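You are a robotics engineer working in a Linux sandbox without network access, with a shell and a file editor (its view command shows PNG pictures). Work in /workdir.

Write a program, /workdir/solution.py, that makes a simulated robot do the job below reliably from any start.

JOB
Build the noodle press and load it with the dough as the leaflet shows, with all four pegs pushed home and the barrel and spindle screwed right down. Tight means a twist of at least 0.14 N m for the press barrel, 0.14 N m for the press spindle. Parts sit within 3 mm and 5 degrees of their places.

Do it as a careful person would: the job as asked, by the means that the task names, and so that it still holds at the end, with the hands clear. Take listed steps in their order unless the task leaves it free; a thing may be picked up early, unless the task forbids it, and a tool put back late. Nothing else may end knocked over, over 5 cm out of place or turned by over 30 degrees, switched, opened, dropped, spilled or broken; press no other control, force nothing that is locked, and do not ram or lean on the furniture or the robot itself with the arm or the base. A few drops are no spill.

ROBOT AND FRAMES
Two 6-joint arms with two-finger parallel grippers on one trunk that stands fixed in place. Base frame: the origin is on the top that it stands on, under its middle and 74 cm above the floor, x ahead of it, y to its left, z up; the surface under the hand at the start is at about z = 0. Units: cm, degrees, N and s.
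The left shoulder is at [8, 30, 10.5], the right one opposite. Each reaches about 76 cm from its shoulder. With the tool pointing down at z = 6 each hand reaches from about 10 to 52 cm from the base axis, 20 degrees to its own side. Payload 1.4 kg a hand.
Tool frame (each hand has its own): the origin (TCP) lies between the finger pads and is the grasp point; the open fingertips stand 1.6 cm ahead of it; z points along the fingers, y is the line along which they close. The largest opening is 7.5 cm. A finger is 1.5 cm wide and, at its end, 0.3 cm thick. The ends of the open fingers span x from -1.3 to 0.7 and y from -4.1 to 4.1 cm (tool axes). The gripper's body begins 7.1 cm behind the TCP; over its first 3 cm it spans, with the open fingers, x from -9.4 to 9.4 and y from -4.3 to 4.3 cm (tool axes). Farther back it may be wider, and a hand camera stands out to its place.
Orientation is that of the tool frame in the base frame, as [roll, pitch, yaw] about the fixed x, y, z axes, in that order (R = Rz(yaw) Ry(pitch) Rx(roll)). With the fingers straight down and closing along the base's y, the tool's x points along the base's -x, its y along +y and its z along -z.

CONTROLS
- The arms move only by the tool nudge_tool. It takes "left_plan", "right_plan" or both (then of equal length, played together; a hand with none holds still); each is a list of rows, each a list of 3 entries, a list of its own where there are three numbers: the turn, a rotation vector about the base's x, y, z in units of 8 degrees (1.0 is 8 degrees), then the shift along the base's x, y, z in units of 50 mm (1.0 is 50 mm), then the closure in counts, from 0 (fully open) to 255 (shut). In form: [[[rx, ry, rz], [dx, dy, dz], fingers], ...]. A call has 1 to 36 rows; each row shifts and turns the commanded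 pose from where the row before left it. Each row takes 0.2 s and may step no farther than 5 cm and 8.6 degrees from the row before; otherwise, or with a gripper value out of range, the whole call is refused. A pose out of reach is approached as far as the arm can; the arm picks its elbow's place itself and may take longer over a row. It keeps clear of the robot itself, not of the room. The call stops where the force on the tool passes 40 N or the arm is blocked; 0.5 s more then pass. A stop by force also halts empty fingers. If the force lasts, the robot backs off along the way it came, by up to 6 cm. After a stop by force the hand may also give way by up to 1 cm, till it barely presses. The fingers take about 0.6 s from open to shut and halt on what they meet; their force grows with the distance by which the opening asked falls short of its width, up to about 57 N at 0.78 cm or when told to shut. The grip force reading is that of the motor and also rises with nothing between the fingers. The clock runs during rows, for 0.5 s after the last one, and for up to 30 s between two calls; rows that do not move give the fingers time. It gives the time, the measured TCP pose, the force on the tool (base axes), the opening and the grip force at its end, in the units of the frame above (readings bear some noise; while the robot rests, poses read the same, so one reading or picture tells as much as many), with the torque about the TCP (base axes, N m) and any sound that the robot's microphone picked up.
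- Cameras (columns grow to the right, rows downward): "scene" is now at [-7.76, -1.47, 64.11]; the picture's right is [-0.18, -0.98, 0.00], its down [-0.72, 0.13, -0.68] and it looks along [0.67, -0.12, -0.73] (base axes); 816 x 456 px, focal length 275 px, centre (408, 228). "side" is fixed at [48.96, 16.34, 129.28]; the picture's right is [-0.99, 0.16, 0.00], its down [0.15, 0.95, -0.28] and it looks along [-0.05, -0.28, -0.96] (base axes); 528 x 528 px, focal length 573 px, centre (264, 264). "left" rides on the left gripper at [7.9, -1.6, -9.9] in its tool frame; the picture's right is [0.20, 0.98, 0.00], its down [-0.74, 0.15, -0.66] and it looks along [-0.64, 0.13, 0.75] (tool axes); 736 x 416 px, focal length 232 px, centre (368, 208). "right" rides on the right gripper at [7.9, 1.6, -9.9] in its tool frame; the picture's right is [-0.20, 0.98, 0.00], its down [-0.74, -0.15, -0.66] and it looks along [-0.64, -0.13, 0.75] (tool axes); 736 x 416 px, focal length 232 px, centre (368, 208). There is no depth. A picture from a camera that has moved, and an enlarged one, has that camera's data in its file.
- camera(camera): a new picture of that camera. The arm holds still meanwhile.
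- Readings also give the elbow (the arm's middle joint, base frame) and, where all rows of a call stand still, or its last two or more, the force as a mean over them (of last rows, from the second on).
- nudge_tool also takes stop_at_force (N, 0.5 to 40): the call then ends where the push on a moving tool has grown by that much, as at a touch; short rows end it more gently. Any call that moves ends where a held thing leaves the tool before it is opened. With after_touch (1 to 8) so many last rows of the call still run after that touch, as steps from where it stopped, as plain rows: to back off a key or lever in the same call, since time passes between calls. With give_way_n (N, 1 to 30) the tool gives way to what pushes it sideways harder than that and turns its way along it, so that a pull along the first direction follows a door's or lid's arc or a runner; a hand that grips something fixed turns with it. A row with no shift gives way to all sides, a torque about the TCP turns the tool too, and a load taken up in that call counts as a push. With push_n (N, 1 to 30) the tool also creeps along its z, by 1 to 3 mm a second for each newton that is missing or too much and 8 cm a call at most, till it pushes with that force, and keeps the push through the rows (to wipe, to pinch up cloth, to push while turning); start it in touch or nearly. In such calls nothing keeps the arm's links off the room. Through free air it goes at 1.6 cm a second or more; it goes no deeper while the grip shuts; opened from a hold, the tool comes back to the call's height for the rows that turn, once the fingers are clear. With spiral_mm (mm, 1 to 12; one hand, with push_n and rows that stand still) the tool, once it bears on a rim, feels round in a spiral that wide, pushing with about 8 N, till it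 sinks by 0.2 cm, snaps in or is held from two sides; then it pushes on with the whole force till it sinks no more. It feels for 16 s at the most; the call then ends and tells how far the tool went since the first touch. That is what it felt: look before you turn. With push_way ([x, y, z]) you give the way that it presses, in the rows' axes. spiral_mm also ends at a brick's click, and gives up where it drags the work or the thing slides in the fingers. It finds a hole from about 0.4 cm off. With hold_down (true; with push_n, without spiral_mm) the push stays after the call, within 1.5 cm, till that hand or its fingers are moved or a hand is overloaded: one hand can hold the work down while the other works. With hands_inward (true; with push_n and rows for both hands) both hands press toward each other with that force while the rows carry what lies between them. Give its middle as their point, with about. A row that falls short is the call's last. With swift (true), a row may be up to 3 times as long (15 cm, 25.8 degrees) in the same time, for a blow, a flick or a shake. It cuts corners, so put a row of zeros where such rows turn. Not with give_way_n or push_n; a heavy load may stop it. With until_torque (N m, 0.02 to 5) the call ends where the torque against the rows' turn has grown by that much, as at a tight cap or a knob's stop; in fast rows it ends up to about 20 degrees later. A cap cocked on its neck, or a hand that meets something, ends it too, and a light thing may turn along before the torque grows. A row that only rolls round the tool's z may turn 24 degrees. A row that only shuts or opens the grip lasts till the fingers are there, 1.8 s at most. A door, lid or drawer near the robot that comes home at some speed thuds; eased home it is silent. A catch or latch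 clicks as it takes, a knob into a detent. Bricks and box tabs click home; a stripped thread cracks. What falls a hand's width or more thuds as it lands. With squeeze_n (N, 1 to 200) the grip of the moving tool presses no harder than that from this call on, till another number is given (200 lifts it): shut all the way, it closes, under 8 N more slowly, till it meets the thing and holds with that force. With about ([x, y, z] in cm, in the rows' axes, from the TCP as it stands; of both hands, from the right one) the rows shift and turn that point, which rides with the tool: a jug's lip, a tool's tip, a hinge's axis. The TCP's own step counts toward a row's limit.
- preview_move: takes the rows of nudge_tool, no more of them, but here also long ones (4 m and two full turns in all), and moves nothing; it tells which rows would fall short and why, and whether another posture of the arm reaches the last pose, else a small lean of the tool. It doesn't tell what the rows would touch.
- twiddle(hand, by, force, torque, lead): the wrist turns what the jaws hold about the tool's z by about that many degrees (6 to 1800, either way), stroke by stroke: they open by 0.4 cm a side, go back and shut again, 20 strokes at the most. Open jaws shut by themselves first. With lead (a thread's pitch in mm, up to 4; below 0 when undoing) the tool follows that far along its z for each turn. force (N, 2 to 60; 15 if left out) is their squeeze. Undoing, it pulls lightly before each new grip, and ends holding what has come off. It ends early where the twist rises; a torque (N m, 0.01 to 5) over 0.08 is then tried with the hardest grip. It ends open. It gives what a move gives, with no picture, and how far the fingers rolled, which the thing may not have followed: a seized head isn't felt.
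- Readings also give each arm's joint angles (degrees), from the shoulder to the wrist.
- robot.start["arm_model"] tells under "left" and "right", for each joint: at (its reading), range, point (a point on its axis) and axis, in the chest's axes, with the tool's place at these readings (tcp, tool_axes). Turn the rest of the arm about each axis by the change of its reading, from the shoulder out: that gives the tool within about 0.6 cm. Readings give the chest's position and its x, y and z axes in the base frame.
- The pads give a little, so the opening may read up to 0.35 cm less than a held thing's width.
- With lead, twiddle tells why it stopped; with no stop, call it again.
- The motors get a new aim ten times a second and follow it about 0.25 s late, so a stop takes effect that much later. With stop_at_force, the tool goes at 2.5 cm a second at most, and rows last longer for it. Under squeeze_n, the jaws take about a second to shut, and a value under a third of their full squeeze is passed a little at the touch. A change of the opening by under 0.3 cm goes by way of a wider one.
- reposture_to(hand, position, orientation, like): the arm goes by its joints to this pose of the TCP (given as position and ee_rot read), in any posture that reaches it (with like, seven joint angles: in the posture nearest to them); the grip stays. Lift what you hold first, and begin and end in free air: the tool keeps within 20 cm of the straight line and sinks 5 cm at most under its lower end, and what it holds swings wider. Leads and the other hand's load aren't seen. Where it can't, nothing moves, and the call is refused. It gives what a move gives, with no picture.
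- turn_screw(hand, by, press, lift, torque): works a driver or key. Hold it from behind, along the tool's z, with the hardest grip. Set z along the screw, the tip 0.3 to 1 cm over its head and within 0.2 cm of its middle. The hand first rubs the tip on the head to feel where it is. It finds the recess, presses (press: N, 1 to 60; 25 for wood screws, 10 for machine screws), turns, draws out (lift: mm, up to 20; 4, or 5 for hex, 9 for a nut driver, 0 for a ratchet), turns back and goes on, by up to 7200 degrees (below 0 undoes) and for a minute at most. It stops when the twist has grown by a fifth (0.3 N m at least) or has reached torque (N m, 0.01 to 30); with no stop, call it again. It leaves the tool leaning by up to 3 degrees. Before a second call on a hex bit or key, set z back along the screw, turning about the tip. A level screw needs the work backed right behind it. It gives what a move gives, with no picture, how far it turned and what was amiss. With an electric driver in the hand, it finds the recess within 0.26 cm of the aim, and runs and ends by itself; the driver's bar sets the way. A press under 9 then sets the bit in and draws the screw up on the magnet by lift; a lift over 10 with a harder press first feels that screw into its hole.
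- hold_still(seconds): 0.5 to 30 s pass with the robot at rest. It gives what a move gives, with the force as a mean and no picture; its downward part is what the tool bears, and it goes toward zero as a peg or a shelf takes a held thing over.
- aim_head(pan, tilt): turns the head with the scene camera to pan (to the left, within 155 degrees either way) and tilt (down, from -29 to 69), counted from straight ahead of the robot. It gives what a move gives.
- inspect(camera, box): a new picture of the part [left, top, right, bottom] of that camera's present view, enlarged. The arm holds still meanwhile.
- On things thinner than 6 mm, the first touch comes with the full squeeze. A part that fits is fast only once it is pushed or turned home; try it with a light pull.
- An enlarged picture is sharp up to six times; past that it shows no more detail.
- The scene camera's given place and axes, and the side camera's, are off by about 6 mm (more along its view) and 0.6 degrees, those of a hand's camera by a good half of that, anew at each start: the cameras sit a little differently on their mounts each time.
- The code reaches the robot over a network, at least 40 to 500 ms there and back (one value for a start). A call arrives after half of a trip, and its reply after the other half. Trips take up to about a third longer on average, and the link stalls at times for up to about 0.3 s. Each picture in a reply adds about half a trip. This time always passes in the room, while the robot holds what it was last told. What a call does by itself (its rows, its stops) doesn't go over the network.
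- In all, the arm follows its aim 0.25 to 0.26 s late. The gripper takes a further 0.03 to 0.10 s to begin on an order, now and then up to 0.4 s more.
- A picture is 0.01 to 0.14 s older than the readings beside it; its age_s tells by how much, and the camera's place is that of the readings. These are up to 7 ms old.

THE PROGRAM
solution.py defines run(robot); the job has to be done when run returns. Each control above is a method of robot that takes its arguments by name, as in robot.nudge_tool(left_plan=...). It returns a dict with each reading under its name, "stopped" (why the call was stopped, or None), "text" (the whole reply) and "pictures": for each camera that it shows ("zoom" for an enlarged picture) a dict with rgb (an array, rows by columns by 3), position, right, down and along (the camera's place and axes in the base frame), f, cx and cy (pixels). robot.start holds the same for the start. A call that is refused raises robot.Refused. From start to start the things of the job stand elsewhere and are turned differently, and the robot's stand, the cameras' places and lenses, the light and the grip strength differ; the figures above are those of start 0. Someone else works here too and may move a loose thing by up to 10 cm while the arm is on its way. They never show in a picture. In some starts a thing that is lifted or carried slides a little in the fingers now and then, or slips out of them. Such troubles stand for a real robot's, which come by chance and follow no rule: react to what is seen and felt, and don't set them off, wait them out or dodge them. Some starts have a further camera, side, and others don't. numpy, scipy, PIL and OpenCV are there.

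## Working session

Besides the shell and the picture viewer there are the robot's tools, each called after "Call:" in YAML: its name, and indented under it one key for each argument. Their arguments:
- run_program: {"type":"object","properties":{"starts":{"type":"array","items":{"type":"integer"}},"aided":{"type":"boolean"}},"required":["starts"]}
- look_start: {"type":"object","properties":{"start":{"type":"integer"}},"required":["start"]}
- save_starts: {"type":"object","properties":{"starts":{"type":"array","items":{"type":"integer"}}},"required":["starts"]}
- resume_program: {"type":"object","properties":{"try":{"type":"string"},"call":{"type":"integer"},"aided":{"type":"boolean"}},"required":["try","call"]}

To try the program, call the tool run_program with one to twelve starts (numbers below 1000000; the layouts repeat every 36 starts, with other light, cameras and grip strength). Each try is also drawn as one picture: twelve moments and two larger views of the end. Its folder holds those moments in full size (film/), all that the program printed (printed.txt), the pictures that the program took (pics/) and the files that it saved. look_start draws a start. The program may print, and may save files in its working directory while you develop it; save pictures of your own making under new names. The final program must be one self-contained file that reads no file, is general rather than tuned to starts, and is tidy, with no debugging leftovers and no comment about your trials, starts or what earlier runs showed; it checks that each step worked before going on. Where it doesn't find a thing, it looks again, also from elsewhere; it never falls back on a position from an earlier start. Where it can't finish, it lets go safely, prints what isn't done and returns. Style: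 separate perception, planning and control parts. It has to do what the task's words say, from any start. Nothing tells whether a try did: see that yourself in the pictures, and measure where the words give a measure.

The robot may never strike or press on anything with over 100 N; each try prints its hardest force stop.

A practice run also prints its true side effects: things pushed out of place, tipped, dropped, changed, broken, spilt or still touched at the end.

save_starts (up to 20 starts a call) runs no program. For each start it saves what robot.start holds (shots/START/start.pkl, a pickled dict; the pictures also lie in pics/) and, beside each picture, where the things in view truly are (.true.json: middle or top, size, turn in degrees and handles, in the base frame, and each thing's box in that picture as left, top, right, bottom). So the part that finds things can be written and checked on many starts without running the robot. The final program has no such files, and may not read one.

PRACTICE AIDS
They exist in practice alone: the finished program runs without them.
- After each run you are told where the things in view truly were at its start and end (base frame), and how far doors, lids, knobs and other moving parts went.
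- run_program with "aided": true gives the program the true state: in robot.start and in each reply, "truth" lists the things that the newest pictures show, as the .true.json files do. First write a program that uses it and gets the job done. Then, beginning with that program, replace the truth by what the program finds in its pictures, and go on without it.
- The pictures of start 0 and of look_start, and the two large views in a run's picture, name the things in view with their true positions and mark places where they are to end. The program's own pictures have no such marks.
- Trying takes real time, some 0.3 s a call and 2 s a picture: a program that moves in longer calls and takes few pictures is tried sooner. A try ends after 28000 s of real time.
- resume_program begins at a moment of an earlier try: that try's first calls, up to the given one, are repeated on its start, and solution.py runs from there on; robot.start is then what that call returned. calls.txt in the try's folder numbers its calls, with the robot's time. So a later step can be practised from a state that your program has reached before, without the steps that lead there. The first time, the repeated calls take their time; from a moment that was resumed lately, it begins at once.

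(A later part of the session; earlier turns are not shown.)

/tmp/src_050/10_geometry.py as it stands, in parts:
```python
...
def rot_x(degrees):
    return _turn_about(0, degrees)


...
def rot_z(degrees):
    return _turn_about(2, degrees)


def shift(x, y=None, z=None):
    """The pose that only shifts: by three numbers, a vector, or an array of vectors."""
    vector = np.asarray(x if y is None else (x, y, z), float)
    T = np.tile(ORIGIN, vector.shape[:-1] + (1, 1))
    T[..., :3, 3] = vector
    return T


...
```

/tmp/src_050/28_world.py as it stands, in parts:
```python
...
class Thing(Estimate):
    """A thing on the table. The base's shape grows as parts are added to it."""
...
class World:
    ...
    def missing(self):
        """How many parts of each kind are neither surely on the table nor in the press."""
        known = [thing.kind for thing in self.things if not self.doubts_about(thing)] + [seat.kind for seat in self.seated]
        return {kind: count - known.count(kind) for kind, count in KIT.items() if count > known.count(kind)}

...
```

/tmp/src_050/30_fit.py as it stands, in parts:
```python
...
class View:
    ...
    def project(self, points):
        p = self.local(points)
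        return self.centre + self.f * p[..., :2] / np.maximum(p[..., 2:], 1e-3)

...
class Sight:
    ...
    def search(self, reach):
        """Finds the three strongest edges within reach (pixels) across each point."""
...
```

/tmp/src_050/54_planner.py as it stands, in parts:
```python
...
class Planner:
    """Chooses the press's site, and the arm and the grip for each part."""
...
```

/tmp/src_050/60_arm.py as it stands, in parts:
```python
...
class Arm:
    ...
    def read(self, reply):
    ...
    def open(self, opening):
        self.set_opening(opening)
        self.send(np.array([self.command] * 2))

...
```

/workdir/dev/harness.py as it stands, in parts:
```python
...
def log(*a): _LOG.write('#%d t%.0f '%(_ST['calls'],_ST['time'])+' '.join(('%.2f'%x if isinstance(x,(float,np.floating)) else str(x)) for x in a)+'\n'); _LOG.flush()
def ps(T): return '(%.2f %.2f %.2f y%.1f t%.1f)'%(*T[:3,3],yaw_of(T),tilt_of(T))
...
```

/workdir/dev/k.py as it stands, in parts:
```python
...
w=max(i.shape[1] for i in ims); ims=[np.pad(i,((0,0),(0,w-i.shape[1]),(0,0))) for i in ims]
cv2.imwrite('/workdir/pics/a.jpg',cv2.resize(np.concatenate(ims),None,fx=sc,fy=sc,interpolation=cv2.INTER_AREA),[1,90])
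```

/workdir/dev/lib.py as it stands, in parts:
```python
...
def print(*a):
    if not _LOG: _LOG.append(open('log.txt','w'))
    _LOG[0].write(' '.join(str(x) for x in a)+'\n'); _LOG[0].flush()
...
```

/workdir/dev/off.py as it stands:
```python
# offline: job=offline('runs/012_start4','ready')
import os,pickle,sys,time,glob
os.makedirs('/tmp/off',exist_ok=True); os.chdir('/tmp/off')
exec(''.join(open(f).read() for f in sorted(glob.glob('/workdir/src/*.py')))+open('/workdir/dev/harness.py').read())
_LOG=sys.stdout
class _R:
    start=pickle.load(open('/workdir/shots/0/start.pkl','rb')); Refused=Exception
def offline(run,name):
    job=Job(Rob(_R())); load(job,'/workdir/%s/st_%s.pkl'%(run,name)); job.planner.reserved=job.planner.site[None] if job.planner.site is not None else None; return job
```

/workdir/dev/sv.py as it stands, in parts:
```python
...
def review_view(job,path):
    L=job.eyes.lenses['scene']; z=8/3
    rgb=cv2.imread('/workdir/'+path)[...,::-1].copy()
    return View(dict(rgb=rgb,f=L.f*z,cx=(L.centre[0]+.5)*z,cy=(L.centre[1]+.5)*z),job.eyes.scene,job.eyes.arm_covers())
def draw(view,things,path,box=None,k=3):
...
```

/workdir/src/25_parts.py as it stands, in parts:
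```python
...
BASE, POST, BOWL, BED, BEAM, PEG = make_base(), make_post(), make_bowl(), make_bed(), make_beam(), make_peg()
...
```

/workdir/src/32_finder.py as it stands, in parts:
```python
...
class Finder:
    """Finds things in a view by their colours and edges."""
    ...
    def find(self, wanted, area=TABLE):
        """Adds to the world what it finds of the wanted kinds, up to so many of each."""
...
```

```bash
cd /workdir && for s in 36 38 49 53; do echo == $s; sed -n '/STATE base/,$p' runs/052_start$s/log.txt | grep -v "  route\|^  File\|^    \|Traceback" | cut -c1-210 | head -24; done
```

```text
== 36
#73 t190 STATE base real 230 rss 355
#73 t190  PLAN left post (48.42 13.36 0.55 y85.9 t0.3) cost 0.4 grip 2 w1.6 tool tilt 65 head -4 put None cpu 0.1
#74 t195    mv l free (42.61 13.97 9.24 y176.1 t115.0) miss [0.10 0.16 -0.05 | -0.1 -0.2 0.3] F [-0.2, -0.3, 0.3] M [0.04, 0.01, 0.0] op 3.38 
#75 t195   LOOK k0075 left True q mera=0.79 sure=0.81 tool [-0.04 -0.22 -0.02 | 0.2 0.2 -0.3] post[0.03 0.01 0.01 | -0.1 0.0 0.7]  cpu 0.1
#76 t198    mv l free (44.91 13.73 8.04 y175.2 t115.7) miss [-0.09 0.11 -0.18 | 0.5 0.3 -0.7] F [-1.3, 0.1, -0.2] M [-0.03, 0.0, 0.02] op 3.38 
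#77 t200    mv shake [0.02 0.12 -0.01 | -0.1 -0.0 0.4] off 0.13
#78 t203    mv shake [0.13 -0.02 0.06 | -0.2 -0.2 0.4] off 0.17
#79 t205    mv l free (46.34 13.41 7.37 y176.0 t115.5) miss [-0.16 -0.11 -0.14 | 0.3 0.1 -0.2] F [-0.8, -0.1, 0.2] M [0.01, 0.0, -0.01] op 3.38 
#80 t206    mv l free (46.47 13.43 7.50 y176.2 t115.3) miss [-0.03 -0.08 -0.01 | 0.2 0.0 -0.2] F [0.3, -0.3, 0.1] M [0.02, 0.01, 0.02] op 3.38 
#81 t207    shut left (200.0, 0.0) 1.55 57.10
#82 t210    mv l free (46.69 13.53 11.09 y176.8 t115.3) miss [0.07 0.02 0.14 | -0.1 0.0 -0.3] F [-0.4, -0.3, -2.5] M [0.02, -0.02, 0.0] op 1.55 
#83 t214    mv l free (39.28 -3.36 20.06 y174.1 t117.8) miss [0.04 0.21 0.10 | -0.0 -0.0 0.0] F [-0.3, 0.4, -1.1] M [0.01, 0.05, -0.02] op 1.55 
#83 t214 INJECT drop post (40.81 -3.65 12.95 y-97.3 t3.0)
#84 t215 TEXT ['heard: thud', 'heard: thud']
#85 t217    mv l free (39.05 -5.50 20.41 y174.5 t114.8) miss [0.50 0.64 1.93 | -0.3 -2.6 1.4] F [0.6, -0.4, 2.6] M [0.23, 0.06, 0.01] op 1.55 
#87 t221    mv l free (36.06 -13.06 19.31 y178.3 t102.7) miss [2.97 3.24 8.36 | -1.2 -12.3 10.5] F [-0.1, 6.5, 12.2] M [0.83, -0.66, 0.3] op 1.55 
#89 t221   LOOK k0089 left False q held=0.71 mera=0.78 sure=0.00 tool [0.01 0.22 0.48 | 0.1 -0.5 0.3] base[0.00 0.00 0.00 | 0.0 0.0 0.0] held [1.15 0.03 0.19 | -3.4 -1.1 -0.9] cpu 0.6
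#89 t221 MISHAP Mishap the first post and its place are not both in sight line_up < insert < fit_part < do_step < insist
#90 t225    mv l free (35.74 -12.54 19.90 y179.4 t101.5) miss [-0.33 0.31 0.12 | -0.1 -0.7 1.0] F [-2.0, 2.1, 3.8] M [0.17, 0.06, 0.08] op 1.55 
#91 t233    mv l free (20.91 -11.10 17.06 y41.0 t107.2) miss [0.23 -1.81 5.58 | -11.0 -3.6 -4.0] F [-0.2, 0.6, 8.6] M [-0.17, 0.19, -0.02] op 1.55 
#92 t233   LOOK k0092 left True q held=0.70 mera=0.74 tool [-0.00 -0.07 0.30 | -0.8 0.0 -0.3]  held [-0.10 -0.13 0.01 | 0.3 -0.1 -0.8] cpu 0.6
#93 t237    mv l free (20.49 -11.78 16.08 y21.8 t104.2) miss [-0.17 -2.63 7.21 | -15.8 -5.8 -6.2] F [-2.4, 3.2, 17.7] M [-0.33, 0.24, -0.09] op 1.55 
#94 t239    mv shake [-0.01 -2.70 7.10 | -16.0 -6.0 -6.3] off 9.45
#95 t242    mv shake [0.05 -2.82 7.08 | -16.2 -6.1 -6.4] off 9.51
== 38
#53 t140 STATE base real 190 rss 356
#53 t140  PLAN left post (47.83 16.01 0.51 y-90.8 t0.4) cost 1.3 grip 0 w1.6 tool tilt 60 head -1 put None cpu 0.1
#54 t145    mv r free (27.96 -41.22 33.29 y147.3 t133.7) miss [-0.18 -0.03 0.14 | -0.1 -0.2 -0.1] F [0.2, -0.2, 0.3] M [-0.01, 0.01, 0.01] op 7.50 
#55 t150    mv l free (41.93 15.87 9.87 y179.5 t120.1) miss [-0.08 -0.20 -0.03 | -0.1 -0.3 0.3] F [-0.3, 0.1, -0.3] M [0.03, 0.01, 0.04] op 3.41 
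#56 t150   LOOK k0056 left True q mera=0.79 sure=0.85 tool [-0.05 -0.25 0.00 | -0.2 0.1 -0.3] post[-0.07 -0.01 0.05 | -0.0 -0.1 0.3]  cpu 0.2
#57 t152    mv l free (44.04 16.16 8.36 y179.0 t120.8) miss [-0.23 0.14 -0.22 | 0.1 0.5 -0.2] F [-0.6, 0.2, -0.1] M [-0.01, -0.05, 0.02] op 3.41 
#58 t155    mv shake [0.04 0.08 -0.05 | 0.1 0.1 0.1] off 0.11
#59 t157    mv l free (45.70 15.88 7.79 y179.3 t120.4) miss [-0.00 -0.14 0.05 | 0.1 0.1 0.1] F [-1.7, 0.1, -0.3] M [0.01, 0.0, -0.02] op 3.41 
#60 t159    shut left (200.0, 0.0) 1.55 55.80
#61 t161    mv l free (45.85 16.07 11.17 y179.6 t120.0) miss [0.03 0.06 -0.00 | -0.2 -0.3 -0.1] F [0.5, -0.4, -1.0] M [0.02, -0.01, -0.01] op 1.55 
#62 t165    mv l free (38.18 5.59 24.57 y178.8 t122.4) miss [0.03 -0.19 0.21 | -0.6 -0.4 0.0] F [0.2, 0.6, -1.4] M [-0.02, 0.05, 0.0] op 1.55 
#62 t165 INJECT drop post (39.76 5.34 17.13 y-93.2 t3.0)
#63 t166 TEXT ['heard: thud', 'heard: thud']
#64 t168    mv l free (38.39 4.34 24.53 y175.7 t120.8) miss [0.07 1.20 1.37 | 1.3 -1.9 1.0] F [-0.8, 2.5, 2.7] M [0.31, 0.11, -0.03] op 1.55 
#66 t173    mv l free (33.71 -14.73 11.60 y174.0 t119.0) miss [0.22 -0.28 0.32 | -1.5 -0.5 0.5] F [-0.2, -1.4, 0.4] M [-0.1, 0.01, 0.01] op 1.42 
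#68 t173   LOOK k0068 left False q held=0.28 tool [0.00 0.00 0.00 | 0.0 0.0 0.0] base[0.00 0.00 0.00 | 0.0 0.0 0.0] held [0.00 0.00 0.00 | 0.0 0.0 0.0] cpu 0.4
#68 t173 MISHAP Mishap the first post and its place are not both in sight line_up < insert < fit_part < do_step < insist
#69 t177    mv l free (33.76 -14.79 15.97 y174.9 t119.4) miss [0.05 -0.06 -0.14 | -0.4 0.4 0.0] F [-0.3, 0.5, 0.2] M [-0.15, 0.02, -0.02] op 1.42 
#70 t183    mv l free (16.15 -11.97 10.62 y91.3 t120.3) miss [-0.35 0.05 0.02 | 0.3 0.7 0.1] F [0.0, 1.0, -0.6] M [0.02, 0.13, 0.01] op 1.42 
#71 t183   LOOK k0071 left True q held=0.49 mera=0.71 tool [-0.14 0.25 0.10 | -0.2 -0.4 -0.1]  held [-1.36 -0.29 -1.70 | -1.1 -3.7 -6.2] cpu 0.5
#71 t183 MISHAP Mishap the post cannot be set down there put_down < clear_hands < take_stock < insist
#72 t186    mv l free (15.91 -11.74 13.67 y90.4 t119.7) miss [-0.11 -0.01 -0.05 | -0.4 0.0 -0.2] F [0.8, -0.3, -0.5] M [-0.01, 0.09, 0.03] op 1.42 
#72 t186 MISHAP Stuck there is no place to set the post down spot_for < clear_hands < take_stock < insist
#73 t192    mv l free (15.90 -11.77 13.71 y90.4 t119.7) miss [-0.02 -0.02 0.04 | 0.0 -0.0 -0.0] F [0.5, -1.2, 0.0] M [0.03, 0.1, -0.02] op 1.42 
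== 49
#53 t124 STATE base real 166 rss 360
#53 t124  PLAN left post (47.55 16.11 0.60 y89.2 t0.0) cost 1.3 grip 0 w1.6 tool tilt 60 head -1 put None cpu 0.1
#54 t129    mv r free (28.84 -43.19 33.26 y149.0 t134.0) miss [-0.07 0.03 -0.03 | -0.1 -0.1 0.4] F [1.2, 0.7, 1.9] M [0.03, 0.05, -0.04] op 7.49 
#55 t133    mv l free (41.53 16.11 10.10 y179.1 t119.9) miss [-0.15 -0.09 0.15 | -0.1 -0.1 -0.2] F [0.5, -0.2, 0.2] M [-0.01, 0.02, 0.02] op 3.43 
#56 t133   LOOK k0056 left True q mera=0.81 sure=0.78 tool [0.05 -0.17 0.00 | -0.2 0.3 -0.1] post[-0.11 -0.05 0.00 | -0.0 -0.0 0.2]  cpu 0.2
#57 t135    mv l free (43.84 16.21 8.57 y179.9 t120.3) miss [-0.06 0.10 -0.03 | -0.1 0.3 0.2] F [-0.2, 0.3, -1.2] M [0.01, -0.05, 0.0] op 3.43 
#58 t136    mv l free (45.40 16.16 7.70 y179.5 t119.9) miss [0.06 0.06 -0.06 | -0.0 -0.1 0.0] F [-0.8, -0.5, -0.1] M [0.01, 0.01, 0.03] op 3.43 
#59 t138    shut left (200.0, 0.0) 1.54 58.00
#60 t140    mv l free (45.49 16.20 11.03 y179.2 t120.3) miss [0.03 0.10 -0.17 | 0.2 0.4 0.0] F [0.4, -0.4, -1.3] M [-0.01, 0.0, 0.0] op 1.54 
#61 t142    mv l free (44.09 13.11 15.21 y179.5 t121.2) miss [-0.02 0.03 -0.21 | 0.1 -0.0 -0.3] F [-0.2, -0.3, -2.1] M [-0.04, 0.01, -0.03] op 1.54 
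#61 t142 INJECT drop post (45.89 13.00 8.01 y-91.4 t1.4)
#63 t144    mv l free (43.17 11.93 17.33 y179.7 t121.9) miss [-0.04 -0.06 0.01 | 0.0 0.2 -0.1] F [-0.1, -0.3, -0.7] M [-0.04, -0.02, -0.04] op 1.54 
#65 t150    mv l free (34.43 -12.62 15.20 y168.4 t114.0) miss [1.05 1.86 4.11 | 2.1 -6.0 3.4] F [-1.7, 5.7, 6.1] M [0.48, -0.04, 0.07] op 1.54 
#67 t150   LOOK k0067 left True q held=0.64 mera=0.70 sure=0.65 tool [-0.03 0.01 0.11 | 0.5 -0.7 0.1] base[1.35 1.07 0.01 | -0.0 0.0 0.8] held [0.09 -0.06 -0.07 | -2.6 0.0 -1.3] cpu 0.5
#68 t152    mv l free (36.38 -12.98 15.25 y177.7 t113.1) miss [1.40 0.35 4.10 | -3.0 -6.5 3.7] F [-3.1, 3.3, 12.6] M [0.58, 0.13, 0.2] op 1.54 
#69 t154    mv shake [1.26 0.37 3.99 | -3.3 -6.5 4.2] off 5.03
#70 t156    mv shake [1.31 0.50 3.97 | -3.8 -6.2 4.5] off 5.03
#71 t158    mv shake [1.28 0.55 3.96 | -4.1 -6.4 4.5] off 5.04
#73 t158   LOOK k0073 left True q held=0.62 mera=0.67 sure=0.51 tool [-0.02 0.05 0.03 | -0.2 -0.2 0.1] base[1.07 -1.64 0.01 | 0.0 -0.0 -0.6] held [0.14 -0.00 -0.23 | -0.2 -0.0 0.1] cpu 0.5
#73 t158 MISHAP Mishap the press shifts as the first post comes near line_up < insert < fit_part < do_step < insist
#74 t161    mv l free (36.29 -12.51 15.37 y-174.0 t111.9) miss [0.04 0.22 0.24 | -1.1 -0.8 1.5] F [-0.5, 1.8, 6.9] M [0.21, -0.04, 0.01] op 1.54 
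#75 t167    mv l free (51.42 -12.33 12.83 y87.3 t117.8) miss [-0.12 -0.27 2.27 | -2.1 -1.6 -0.6] F [-2.7, 0.5, 1.7] M [0.0, 0.04, -0.02] op 1.54 
#76 t167   LOOK k0076 left True q held=0.71 mera=0.80 tool [-0.07 -0.05 0.07 | 0.0 0.1 0.0]  held [-1.96 0.25 -0.58 | -0.7 0.0 -0.3] cpu 0.5
#77 t169    mv l free (51.60 -12.40 12.63 y81.0 t115.7) miss [0.11 -0.49 3.91 | -4.3 -2.1 -1.2] F [-2.1, 0.7, 5.6] M [0.07, 0.14, 0.02] op 1.54 
== 53
#61 t146 STATE base real 195 rss 359
#61 t146  PLAN left post (50.76 19.23 0.48 y108.3 t0.4) cost 1.5 grip 0 w1.6 tool tilt 60 head 18 put None cpu 0.1
#62 t152    mv r free (28.80 -42.56 33.94 y147.1 t131.9) miss [-0.09 -0.14 -0.13 | 0.0 -0.1 -0.1] F [0.2, 0.2, -0.5] M [-0.06, 0.03, 0.03] op 7.50 
#63 t156    mv l free (45.19 17.32 9.80 y-161.8 t120.3) miss [-0.06 -0.06 -0.08 | -0.1 -0.2 -0.2] F [0.9, -1.6, -0.1] M [-0.02, -0.06, 0.03] op 3.40 
#64 t156   LOOK k0064 left True q mera=0.79 sure=0.85 tool [-0.08 -0.24 0.09 | -0.6 0.5 -0.7] post[0.29 0.17 0.23 | 0.1 -0.3 1.2]  cpu 0.1
#65 t158    mv l free (47.65 18.26 8.72 y-161.3 t120.4) miss [-0.09 0.04 0.00 | 0.1 0.4 -0.3] F [-1.5, 1.0, 0.9] M [0.03, -0.01, 0.03] op 3.40 
#66 t160    mv l free (49.10 18.79 7.91 y-160.7 t120.0) miss [0.01 0.09 0.02 | 0.3 0.0 0.5] F [-0.3, 0.1, 0.6] M [0.01, 0.0, 0.03] op 3.40 
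#67 t162    shut left (200.0, 0.0) 1.55 55.90
#68 t164    mv l free (49.28 18.71 11.06 y-160.9 t120.2) miss [0.07 -0.03 -0.25 | -0.0 0.2 -0.2] F [0.0, 0.1, -0.8] M [-0.02, 0.0, 0.03] op 1.55 
#69 t166    mv l free (48.39 16.42 12.98 y-162.6 t120.2) miss [0.00 -0.13 -0.03 | 0.2 0.0 -0.1] F [0.2, 0.3, -0.6] M [0.04, -0.02, -0.02] op 1.55 
#69 t166 INJECT drop post (50.26 17.05 5.86 y-72.3 t0.2)
#71 t168    mv l free (47.39 14.45 14.64 y-163.6 t120.5) miss [0.04 -0.05 -0.12 | -0.1 0.1 0.2] F [-0.9, 0.4, -1.5] M [-0.07, 0.0, 0.02] op 1.56 
#73 t174    mv l free (33.76 -16.97 13.45 y171.0 t117.0) miss [0.68 0.30 2.47 | -1.9 -2.7 1.7] F [0.4, 2.1, 1.0] M [0.08, -0.02, 0.0] op 1.56 
#75 t174   LOOK k0075 left True q held=0.69 mera=0.77 sure=0.73 tool [0.12 0.00 -0.25 | 0.1 -0.3 0.2] base[0.06 -0.28 0.05 | -0.2 0.1 0.1] held [1.87 -0.10 -0.24 | -1.7 -0.0 -0.6] cpu 0.6
#75 t174 MISHAP Mishap the first post cannot be fitted as it is held insert < fit_part < do_step < insist
#76 t178    mv l free (31.14 -16.94 15.23 y168.0 t118.9) miss [-0.41 -0.41 -1.82 | 1.3 2.0 -1.2] F [-0.3, 0.0, -1.3] M [-0.01, -0.01, 0.0] op 1.56 
#76 t178 MISHAP Stuck there is no place to set the post down spot_for < clear_hands < take_stock < insist
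#77 t185    mv l free (30.97 -17.00 16.76 y167.9 t119.1) miss [-0.17 -0.06 0.03 | -0.0 0.1 -0.2] F [-0.2, 1.4, -0.3] M [0.0, -0.03, -0.04] op 1.56 
#77 t185 MISHAP Stuck there is no place to set the post down spot_for < clear_hands < take_stock < insist
#78 t190    mv l free (30.93 -17.03 16.76 y167.8 t119.0) miss [-0.04 -0.03 -0.00 | -0.1 -0.1 -0.1] F [0.7, 1.6, -1.5] M [-0.02, 0.01, 0.01] op 1.56 
#78 t190 MISHAP Stuck there is no place to set the post down spot_for < clear_hands < take_stock < insist
#79 t196    mv l free (30.82 -17.01 16.77 y167.5 t119.1) miss [-0.11 0.02 0.01 | 0.2 0.1 -0.0] F [0.6, 0.0, -0.8] M [0.0, 0.0, 0.02] op 1.56 
#79 t196 MISHAP Stuck there is no place to set the post down spot_for < clear_hands < take_stock < insist
<run_path>.Stuck: there is no place to set the post down
```

```bash
cd /workdir && for s in 37 43 40 58; do echo == $s; sed -n '/STATE base/,$p' runs/052_start$s/log.txt | grep "MISHAP\|PLAN\|FOUND \[(\|CHECK\|INJECT\|IDENT\|STATE" | cut -c1-190 | head -30; done
```

```text
== 37
#67 t160 STATE base real 199 rss 361
#67 t160  PLAN left post (54.11 57.38 0.45 y93.2 t0.7) cost 0.6 grip 2 w1.6 tool tilt 64 head 3 put None cpu 0.0
#75 t179 INJECT drop post (50.29 53.92 8.34 y-84.9 t7.9)
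#78 t184 MISHAP Mishap the part has left the tool send < follow < _go < travel < insert < fit_part < do_step < insist
#92 t204   CHECK k0092 first post q sure=0.50 sure=0.22 col=0.13 NONE
#140 t329  PLAN left post (55.14 48.25 0.62 y92.5 t0.1) cost 3.6 grip 2 w1.6 tool tilt 65 head 3 put None cpu 0.0
#158 t364   CHECK k0158 first post q mera=0.76 sure=0.79 sure=0.82 [-0.00 -0.03 0.01 | 0.1 0.1 0.2] (-8.00 -0.03 0.71 y-179.8 t0.1) True
#158 t364 STATE s00 real 407 rss 606
#158 t364 MISHAP Stuck the second post is not found move_to_seat < take_for < fit_part < do_step < insist
#172 t387   CHECK k0172 second post q sure=0.62 sure=0.21 col=0.13 NONE
#196 t438   FOUND [('post', '(47.52 58.43 7.00 y70.3 t103.4)')] cpu 3.4
#196 t438 MISHAP Stuck no arm can take the post and bring it to its place move_to_seat < take_for < fit_part < do_step < insist
#208 t446 MISHAP Stuck no arm can take the post and bring it to its place move_to_seat < take_for < fit_part < do_step < insist
#218 t446 MISHAP Stuck no arm can take the post and bring it to its place move_to_seat < take_for < fit_part < do_step < insist
#228 t446 MISHAP Stuck no arm can take the post and bring it to its place move_to_seat < take_for < fit_part < do_step < insist
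== 43
#48 t107 STATE base real 129 rss 338
#48 t107  PLAN left post (48.75 63.39 0.59 y95.0 t0.1) cost 0.6 grip 2 w1.6 tool tilt 65 head 5 put None cpu 0.1
#55 t125 INJECT drop post (47.66 62.00 6.91 y-82.5 t2.8)
#191 t402 MISHAP Mishap the first post does not go in insert < fit_part < do_step < insist
#211 t444   CHECK k0211 first post q sure=0.50 sure=0.19 col=0.18 NONE
#236 t514   FOUND [('post', '(58.49 20.53 3.74 y-39.5 t95.1)')] cpu 3.9
#236 t514  PLAN left post (49.53 54.43 0.59 y95.0 t0.1) cost 4.3 grip 1 w1.6 tool tilt 60 head 5 put None cpu 0.0
#258 t556   CHECK k0258 first post q mera=0.76 sure=0.77 sure=0.83 [0.12 -0.07 0.08 | 0.1 -0.3 1.7] (-7.88 -0.07 0.78 y-178.3 t0.3) True
#258 t556 STATE s00 real 611 rss 544
#261 t562   IDENTIFY post 0.75 -> 0.75 (58.61 20.54 3.54 y-40.9 t94.5) cpu 1.8
#261 t562 MISHAP Stuck no arm can take the post and bring it to its place move_to_seat < take_for < fit_part < do_step < insist
#273 t578   IDENTIFY post 0.76 -> 0.76 (58.61 20.36 3.53 y-41.0 t94.4) cpu 1.9
#273 t578 MISHAP Stuck no arm can take the post and bring it to its place move_to_seat < take_for < fit_part < do_step < insist
#285 t595   IDENTIFY post 0.75 -> 0.75 (58.60 20.37 3.53 y-41.0 t94.5) cpu 1.6
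#285 t595 MISHAP Stuck no arm can take the post and bring it to its place move_to_seat < take_for < fit_part < do_step < insist
#297 t611   IDENTIFY post 0.76 -> 0.76 (58.60 20.37 3.53 y-41.0 t94.5) cpu 1.6
#297 t611 MISHAP Stuck no arm can take the post and bring it to its place move_to_seat < take_for < fit_part < do_step < insist
#309 t627   IDENTIFY post 0.75 -> 0.75 (58.61 20.38 3.53 y-41.0 t94.4) cpu 1.6
#309 t627 MISHAP Stuck no arm can take the post and bring it to its place move_to_seat < take_for < fit_part < do_step < insist
== 40
#81 t179 STATE base real 227 rss 358
#81 t179  PLAN left post (48.12 49.11 0.58 y89.3 t0.3) cost 0.5 grip 2 w1.6 tool tilt 65 head -1 put None cpu 0.1
#90 t204 INJECT drop post (45.06 4.68 7.17 y-70.9 t8.4)
#93 t209 MISHAP Mishap the part has left the tool send < follow < _go < travel < insert < fit_part < do_step < insist
#102 t214   FOUND [('post', '(41.94 9.62 0.89 y-88.3 t90.2)')] cpu 7.5
#102 t214  PLAN left post (48.01 40.11 0.55 y89.3 t0.3) cost 0.5 grip 2 w1.6 tool tilt 65 head -1 put None cpu 0.0
#121 t254   CHECK k0121 first post q mera=0.75 sure=0.77 sure=0.82 [-0.03 -0.03 0.05 | 0.1 0.1 -0.1] (-8.03 -0.03 0.75 y179.9 t0.2) True
#121 t254 STATE s00 real 306 rss 543
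#121 t254  PLAN left post (41.94 9.62 0.89 y-88.3 t90.2) cost 13.5 grip 13 w3.6 tool tilt 20 head 11 put (35.35 24.50 0.89 y-98.9 t90.2) cpu 1.8
#123 t261   IDENTIFY post 0.78 -> 0.78 (41.64 9.73 0.83 y105.3 t90.0) cpu 1.1
#131 t277 MISHAP Mishap the fingers shut to 0.0 cm on the post pick < make < take_for < fit_part < do_step < insist
#140 t284   FOUND [('post', '(40.12 14.02 1.09 y89.0 t89.7)')] cpu 7.8
#140 t284  PLAN left post (40.12 14.02 1.09 y89.0 t89.7) cost 6.4 grip 13 w3.6 tool tilt 20 head 2 put (34.00 -38.50 0.00 y120.0 t0.0) cpu 0.9
#142 t298   IDENTIFY post 0.87 -> 0.87 (40.28 14.13 0.92 y-112.7 t90.2) cpu 1.2
#144 t302   IDENTIFY post 0.87 -> 0.87 (40.44 14.28 0.89 y-121.8 t90.2) cpu 0.9
#152 t319 INJECT drop post (36.85 11.95 9.86 y-11.1 t80.3)
#155 t325 MISHAP Mishap the part has left the tool send < follow < _go < travel < put_down < make < take_for < fit_part < do_step < insist
#164 t330   FOUND [('post', '(37.56 11.63 3.82 y-159.8 t96.8)')] cpu 7.0
#164 t330  PLAN left post (37.56 11.63 3.82 y-159.8 t96.8) cost 12.5 grip 13 w3.6 tool tilt 36 head -7 put (35.37 24.59 0.87 y-47.9 t86.8) cpu 3.3
#166 t345   IDENTIFY post 0.74 -> 0.74 (37.28 11.63 4.04 y-160.4 t97.4) cpu 1.2
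#179 t367  PLAN left post (35.37 24.59 0.87 y-47.9 t86.8) cost 4.7 grip 13 w3.6 tool tilt 20 head -1 put (37.50 -38.50 0.00 y120.0 t0.0) cpu 1.0
#181 t371   IDENTIFY post 0.87 -> 0.87 (35.07 24.66 0.87 y-103.1 t90.1) cpu 1.1
#183 t374   IDENTIFY post 0.86 -> 0.86 (35.03 24.73 0.87 y92.3 t90.1) cpu 1.2
#199 t406  PLAN right post (37.50 -38.50 0.00 y-60.0 t0.0) cost 0.3 grip 2 w1.6 tool tilt 65 head 30 put None cpu 0.0
#218 t448   CHECK k0218 second post q mera=0.76 sure=0.78 sure=0.77 [0.00 -0.00 0.03 | -0.1 0.0 0.1] (8.00 -0.00 0.73 y-179.9 t0.1) True
#218 t448 STATE s01 real 503 rss 595
== 58
#53 t123 STATE base real 165 rss 360
#53 t123  PLAN left post (48.21 43.82 0.44 y81.9 t0.6) cost 0.9 grip 2 w1.6 tool tilt 65 head -8 put None cpu 0.1
#62 t146 INJECT drop post (42.40 20.12 13.12 y-78.5 t19.1)
#65 t152 MISHAP Mishap the part has left the tool send < follow < _go < travel < insert < fit_part < do_step < insist
#77 t157   FOUND [('post', '(49.87 16.84 0.81 y89.6 t90.0)')] cpu 7.1
#77 t157  PLAN left post (49.48 52.73 0.50 y81.9 t0.6) cost 1.0 grip 2 w1.6 tool tilt 65 head -8 put None cpu 0.0
#113 t240   CHECK k0113 first post q mera=0.75 sure=0.76 sure=0.82 [0.02 -0.05 0.01 | 0.2 0.1 0.4] (-7.98 -0.05 0.71 y-179.6 t0.2) True
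#113 t240 STATE s00 real 288 rss 537
#113 t240  PLAN left post (49.87 16.84 0.81 y89.6 t90.0) cost 12.4 grip 13 w3.6 tool tilt 36 head 0 put (45.31 29.13 0.81 y49.6 t90.0) cpu 1.0
#115 t248   IDENTIFY post 0.82 -> 0.82 (49.67 16.92 0.92 y125.3 t90.3) cpu 1.2
#123 t265 INJECT drop post (48.03 21.10 8.27 y156.3 t93.0)
#126 t271 MISHAP Mishap the part has left the tool send < follow < _go < travel < put_down < make < take_for < fit_part < do_step < insist
#138 t277   FOUND [('post', '(47.96 20.94 0.86 y-128.6 t90.1)')] cpu 7.2
#138 t277  PLAN left post (47.96 20.94 0.86 y-128.6 t90.1) cost 12.2 grip 13 w3.6 tool tilt 36 head -12 put (45.31 29.13 0.86 y-156.8 t90.1) cpu 1.9
#140 t296   IDENTIFY post 0.82 -> 0.82 (47.80 20.88 0.91 y157.6 t90.3) cpu 1.1
#152 t321  PLAN left post (45.31 29.13 0.86 y-156.8 t90.1) cost 6.8 grip 13 w3.6 tool tilt 20 head -40 put (41.00 -35.00 0.00 y140.0 t0.0) cpu 1.2
#154 t325   IDENTIFY post 0.88 -> 0.88 (45.66 28.98 0.85 y-147.0 t90.1) cpu 1.2
#167 t358  PLAN right post (41.00 -35.00 0.00 y-40.0 t0.0) cost 0.7 grip 2 w1.6 tool tilt 65 head 50 put None cpu 0.0
#197 t432   CHECK k0197 second post q mera=0.81 sure=0.84 sure=0.84 [-0.01 0.03 0.08 | -0.5 0.1 -0.3] (7.99 0.03 0.78 y179.7 t0.5) True
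#197 t432 STATE s01 real 461 rss 551
```

```bash
cd /workdir && export OMP_NUM_THREADS=1 && python - <<'EOF'
import glob,re,numpy as np
R=[]
for f in glob.glob('runs/04[3-9]*_start*/log.txt'):
    for l in open(f):
        m=re.search(r'mv (\w) free \(.*?\) miss \[(\S+) (\S+) (\S+) \| (\S+) (\S+) (\S+)\]',l)
        if m: R.append((np.linalg.norm([float(x) for x in m.groups()[1:4]]),f[5:-8],l[:150].strip()))
R.sort(reverse=True); print(len(R),np.percentile([r[0] for r in R],[50,90,99,99.9]))
for r in R[:25]: print('%.1f'%r[0],r[1],r[2])
EOF
cat > /tmp/p2.py <<'EOF'
exec(open('/workdir/dev/sv.py').read())
job=offline('runs/052_start37','s00'); W=job.world; P=job.planner
for a in job.arms: a.q=a.aim=Planner.PARK.copy()
import glob
v=review_view(job,sorted(glob.glob('/workdir/runs/052_start37/v*.jpg'))[-1][9:])
T=shift(47.52,58.43,7.0)@rot_z(70.3)@rot_x(103.4); print(ps(T)); post=Thing(POST,T); print(post.centre)
F=Finder(v,W); F.find(W.missing())
c=v.project(post.centre).astype(int)
draw(v,[post],'/workdir/pics/a.jpg',(c[0]-200,c[1]-120,c[0]+200,c[1]+160),3)
EOF
python /tmp/p2.py
```

```text
4139 [0.15556349 0.32842041 0.68171472 1.97238497]
4.4 047_start17 #121 t253    mv l free (21.49 3.27 11.58 y51.2 t112.7) miss [0.78 -2.12 3.72 | -9.2 -3.9 -3.0] F [0.1, 1.5, 14.0] M [-0.04, -0.03, 0.04] op 1.56
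3.5 047_start17 #792 t2042    mv l free (12.38 7.88 18.39 y174.9 t164.6) miss [2.80 -1.45 1.54 | -5.8 -3.6 3.7] F [24.1, 2.5, 12.5] M [0.06, 3.64, -0.35] op 7.45
2.3 047_start17 #169 t376    mv r free (12.95 7.62 18.58 y-99.1 t170.8) miss [-0.17 -1.69 1.60 | -0.9 0.3 1.0] F [-1.0, -4.2, 5.0] M [-0.26, 0.23, 0.07] op 7.45
2.2 047_start17 #119 t251    mv l free (21.10 4.31 12.56 y60.4 t116.6) miss [0.50 -1.02 1.84 | -4.5 -2.9 -1.3] F [-0.5, -1.7, 4.4] M [-0.02, 0.04, 0.07] op 1.56
2.0 049_start24 #583 t1135    mv r free (35.59 -0.88 33.41 y-73.8 t123.8) miss [1.61 0.92 0.81 | 2.6 -4.2 0.0] F [-2.3, 0.2, -6.1] M [0.08, -0.22, -0.03] op 2.93
1.7 047_start17 #118 t244    mv l free (36.92 -0.41 14.12 y162.4 t124.2) miss [-0.46 0.60 -1.47 | 2.7 1.8 -0.6] F [0.1, 0.0, -7.6] M [0.1, -0.11, 0.1] op 1.56
1.3 047_start17 #112 t234    mv l free (37.20 -1.06 9.85 y168.0 t122.6) miss [-0.38 0.41 -1.18 | 1.3 2.2 -0.2] F [1.3, -1.1, -3.3] M [-0.12, -0.26, 0.11] op 1.56
1.1 047_start17 #794 t2048    mv l free (27.49 44.81 34.33 y-151.3 t130.4) miss [-0.90 0.63 -0.24 | 0.9 1.9 0.1] F [0.5, -0.7, -0.7] M [0.01, 0.01, 0.01] op 7.45
1.1 047_start17 #109 t232    mv l free (38.39 -1.61 9.62 y168.2 t121.3) miss [-0.39 -0.11 -1.01 | 0.2 1.0 -0.0] F [1.6, -0.9, -3.5] M [-0.17, -0.37, 0.11] op 1.56
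1.1 047_start24 #583 t1288    mv r free (15.71 -48.27 16.26 y49.5 t170.1) miss [-0.83 -0.13 -0.64 | 2.7 2.2 -1.1] F [-0.2, -0.2, 0.7] M [0.0, 0.02, -0.02] op 7.50
1.1 047_start24 #608 t1328    mv r free (15.68 -47.91 16.35 y49.8 t169.9) miss [-0.86 0.23 -0.56 | 2.5 2.2 -0.7] F [0.2, 0.1, 0.7] M [0.01, 0.0, 0.0] op 7.50
1.0 047_start17 #127 t264    mv l free (21.59 9.02 8.40 y74.3 t121.0) miss [-0.46 0.03 -0.92 | 1.6 2.0 0.3] F [0.1, -0.8, -0.3] M [0.01, 0.0, -0.04] op 3.43
1.0 047_start24 #454 t1023    mv r free (21.29 -43.83 17.14 y71.0 t169.8) miss [-0.87 -0.45 0.25 | 0.1 1.2 0.7] F [0.3, 0.5, 0.8] M [0.01, -0.03, 0.02] op 7.50
1.0 043_start1 #526 t1217    mv r free (28.55 18.14 25.28 y-161.6 t105.3) miss [-0.04 -0.12 -0.96 | -1.5 -0.0 -0.4] F [-0.7, -1.5, -0.3] M [0.04, 0.03, 0.02] op 7.49
1.0 047_start17 #70 t156    mv l free (34.52 -16.90 10.26 y165.8 t120.5) miss [-0.20 0.15 -0.92 | 1.2 0.3 -0.1] F [-0.6, -1.2, -0.2] M [-0.02, -0.01, -0.02] op 1.56
0.9 047_start24 #456 t1028    mv r free (28.59 -43.02 34.42 y142.3 t132.6) miss [-0.53 -0.13 0.72 | -0.6 -0.5 -0.5] F [-0.1, -0.2, -0.2] M [0.0, -0.02, -0.02] op 7.50
0.9 047_start24 #585 t1293    mv r free (28.93 -42.98 34.54 y142.1 t132.1) miss [-0.22 -0.05 0.87 | -0.5 -1.3 0.0] F [0.0, 0.0, -1.2] M [0.02, 0.01, -0.02] op 7.50
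0.9 047_start24 #414 t920    mv r free (44.45 -16.31 16.84 y129.4 t169.1) miss [0.88 -0.01 -0.06 | 0.4 -1.7 -0.2] F [2.2, 1.2, 0.7] M [0.04, -0.06, 0.03] op 7.50
0.9 047_start24 #470 t1063    mv r free (21.38 -16.84 17.08 y-70.4 t170.1) miss [-0.77 -0.34 0.19 | -0.0 -0.5 -0.6] F [1.2, 0.0, 0.0] M [0.02, 0.0, 0.04] op 7.50
0.9 047_start24 #231 t454    mv r free (44.38 -43.96 16.89 y89.6 t168.9) miss [0.79 -0.33 -0.01 | -1.0 -1.9 -0.0] F [-0.8, 0.5, -0.9] M [0.02, -0.09, -0.01] op 7.50
0.8 047_start24 #515 t1139    mv r free (15.77 -48.23 16.60 y50.1 t170.4) miss [-0.77 -0.09 -0.31 | 2.6 1.8 -0.4] F [-0.4, 0.3, 0.4] M [0.0, 0.0, 0.04] op 7.50
0.8 047_start24 #564 t1259    mv r free (21.74 -15.83 16.92 y149.2 t171.1) miss [-0.38 0.71 0.03 | 0.8 0.8 -0.6] F [0.9, 0.3, 1.0] M [0.04, 0.01, -0.02] op 7.50
0.8 047_start22 #433 t816    mv r free (33.20 10.35 19.78 y-165.8 t135.5) miss [0.13 -0.21 -0.76 | -0.7 0.5 -0.6] F [0.5, 0.7, -0.1] M [0.01, 0.01, 0.03] op 3.27
0.8 047_start24 #380 t853    mv r free (37.20 -3.77 17.25 y-69.4 t168.7) miss [0.40 0.59 0.36 | 1.7 -1.7 0.2] F [-0.1, -0.4, -0.5] M [0.04, -0.07, -0.01] op 7.50
0.8 047_start24 #547 t1220    mv r free (33.67 -40.16 16.30 y-130.4 t170.9) miss [-0.49 0.14 -0.61 | 0.0 1.6 -0.2] F [-0.3, -0.2, 0.2] M [0.02, 0.03, 0.01] op 7.50
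(47.52 58.43 7.00 y70.3 t103.4)
[59.11 54.28  4.07]
#158 t0   FOUND [] cpu 9.3
```

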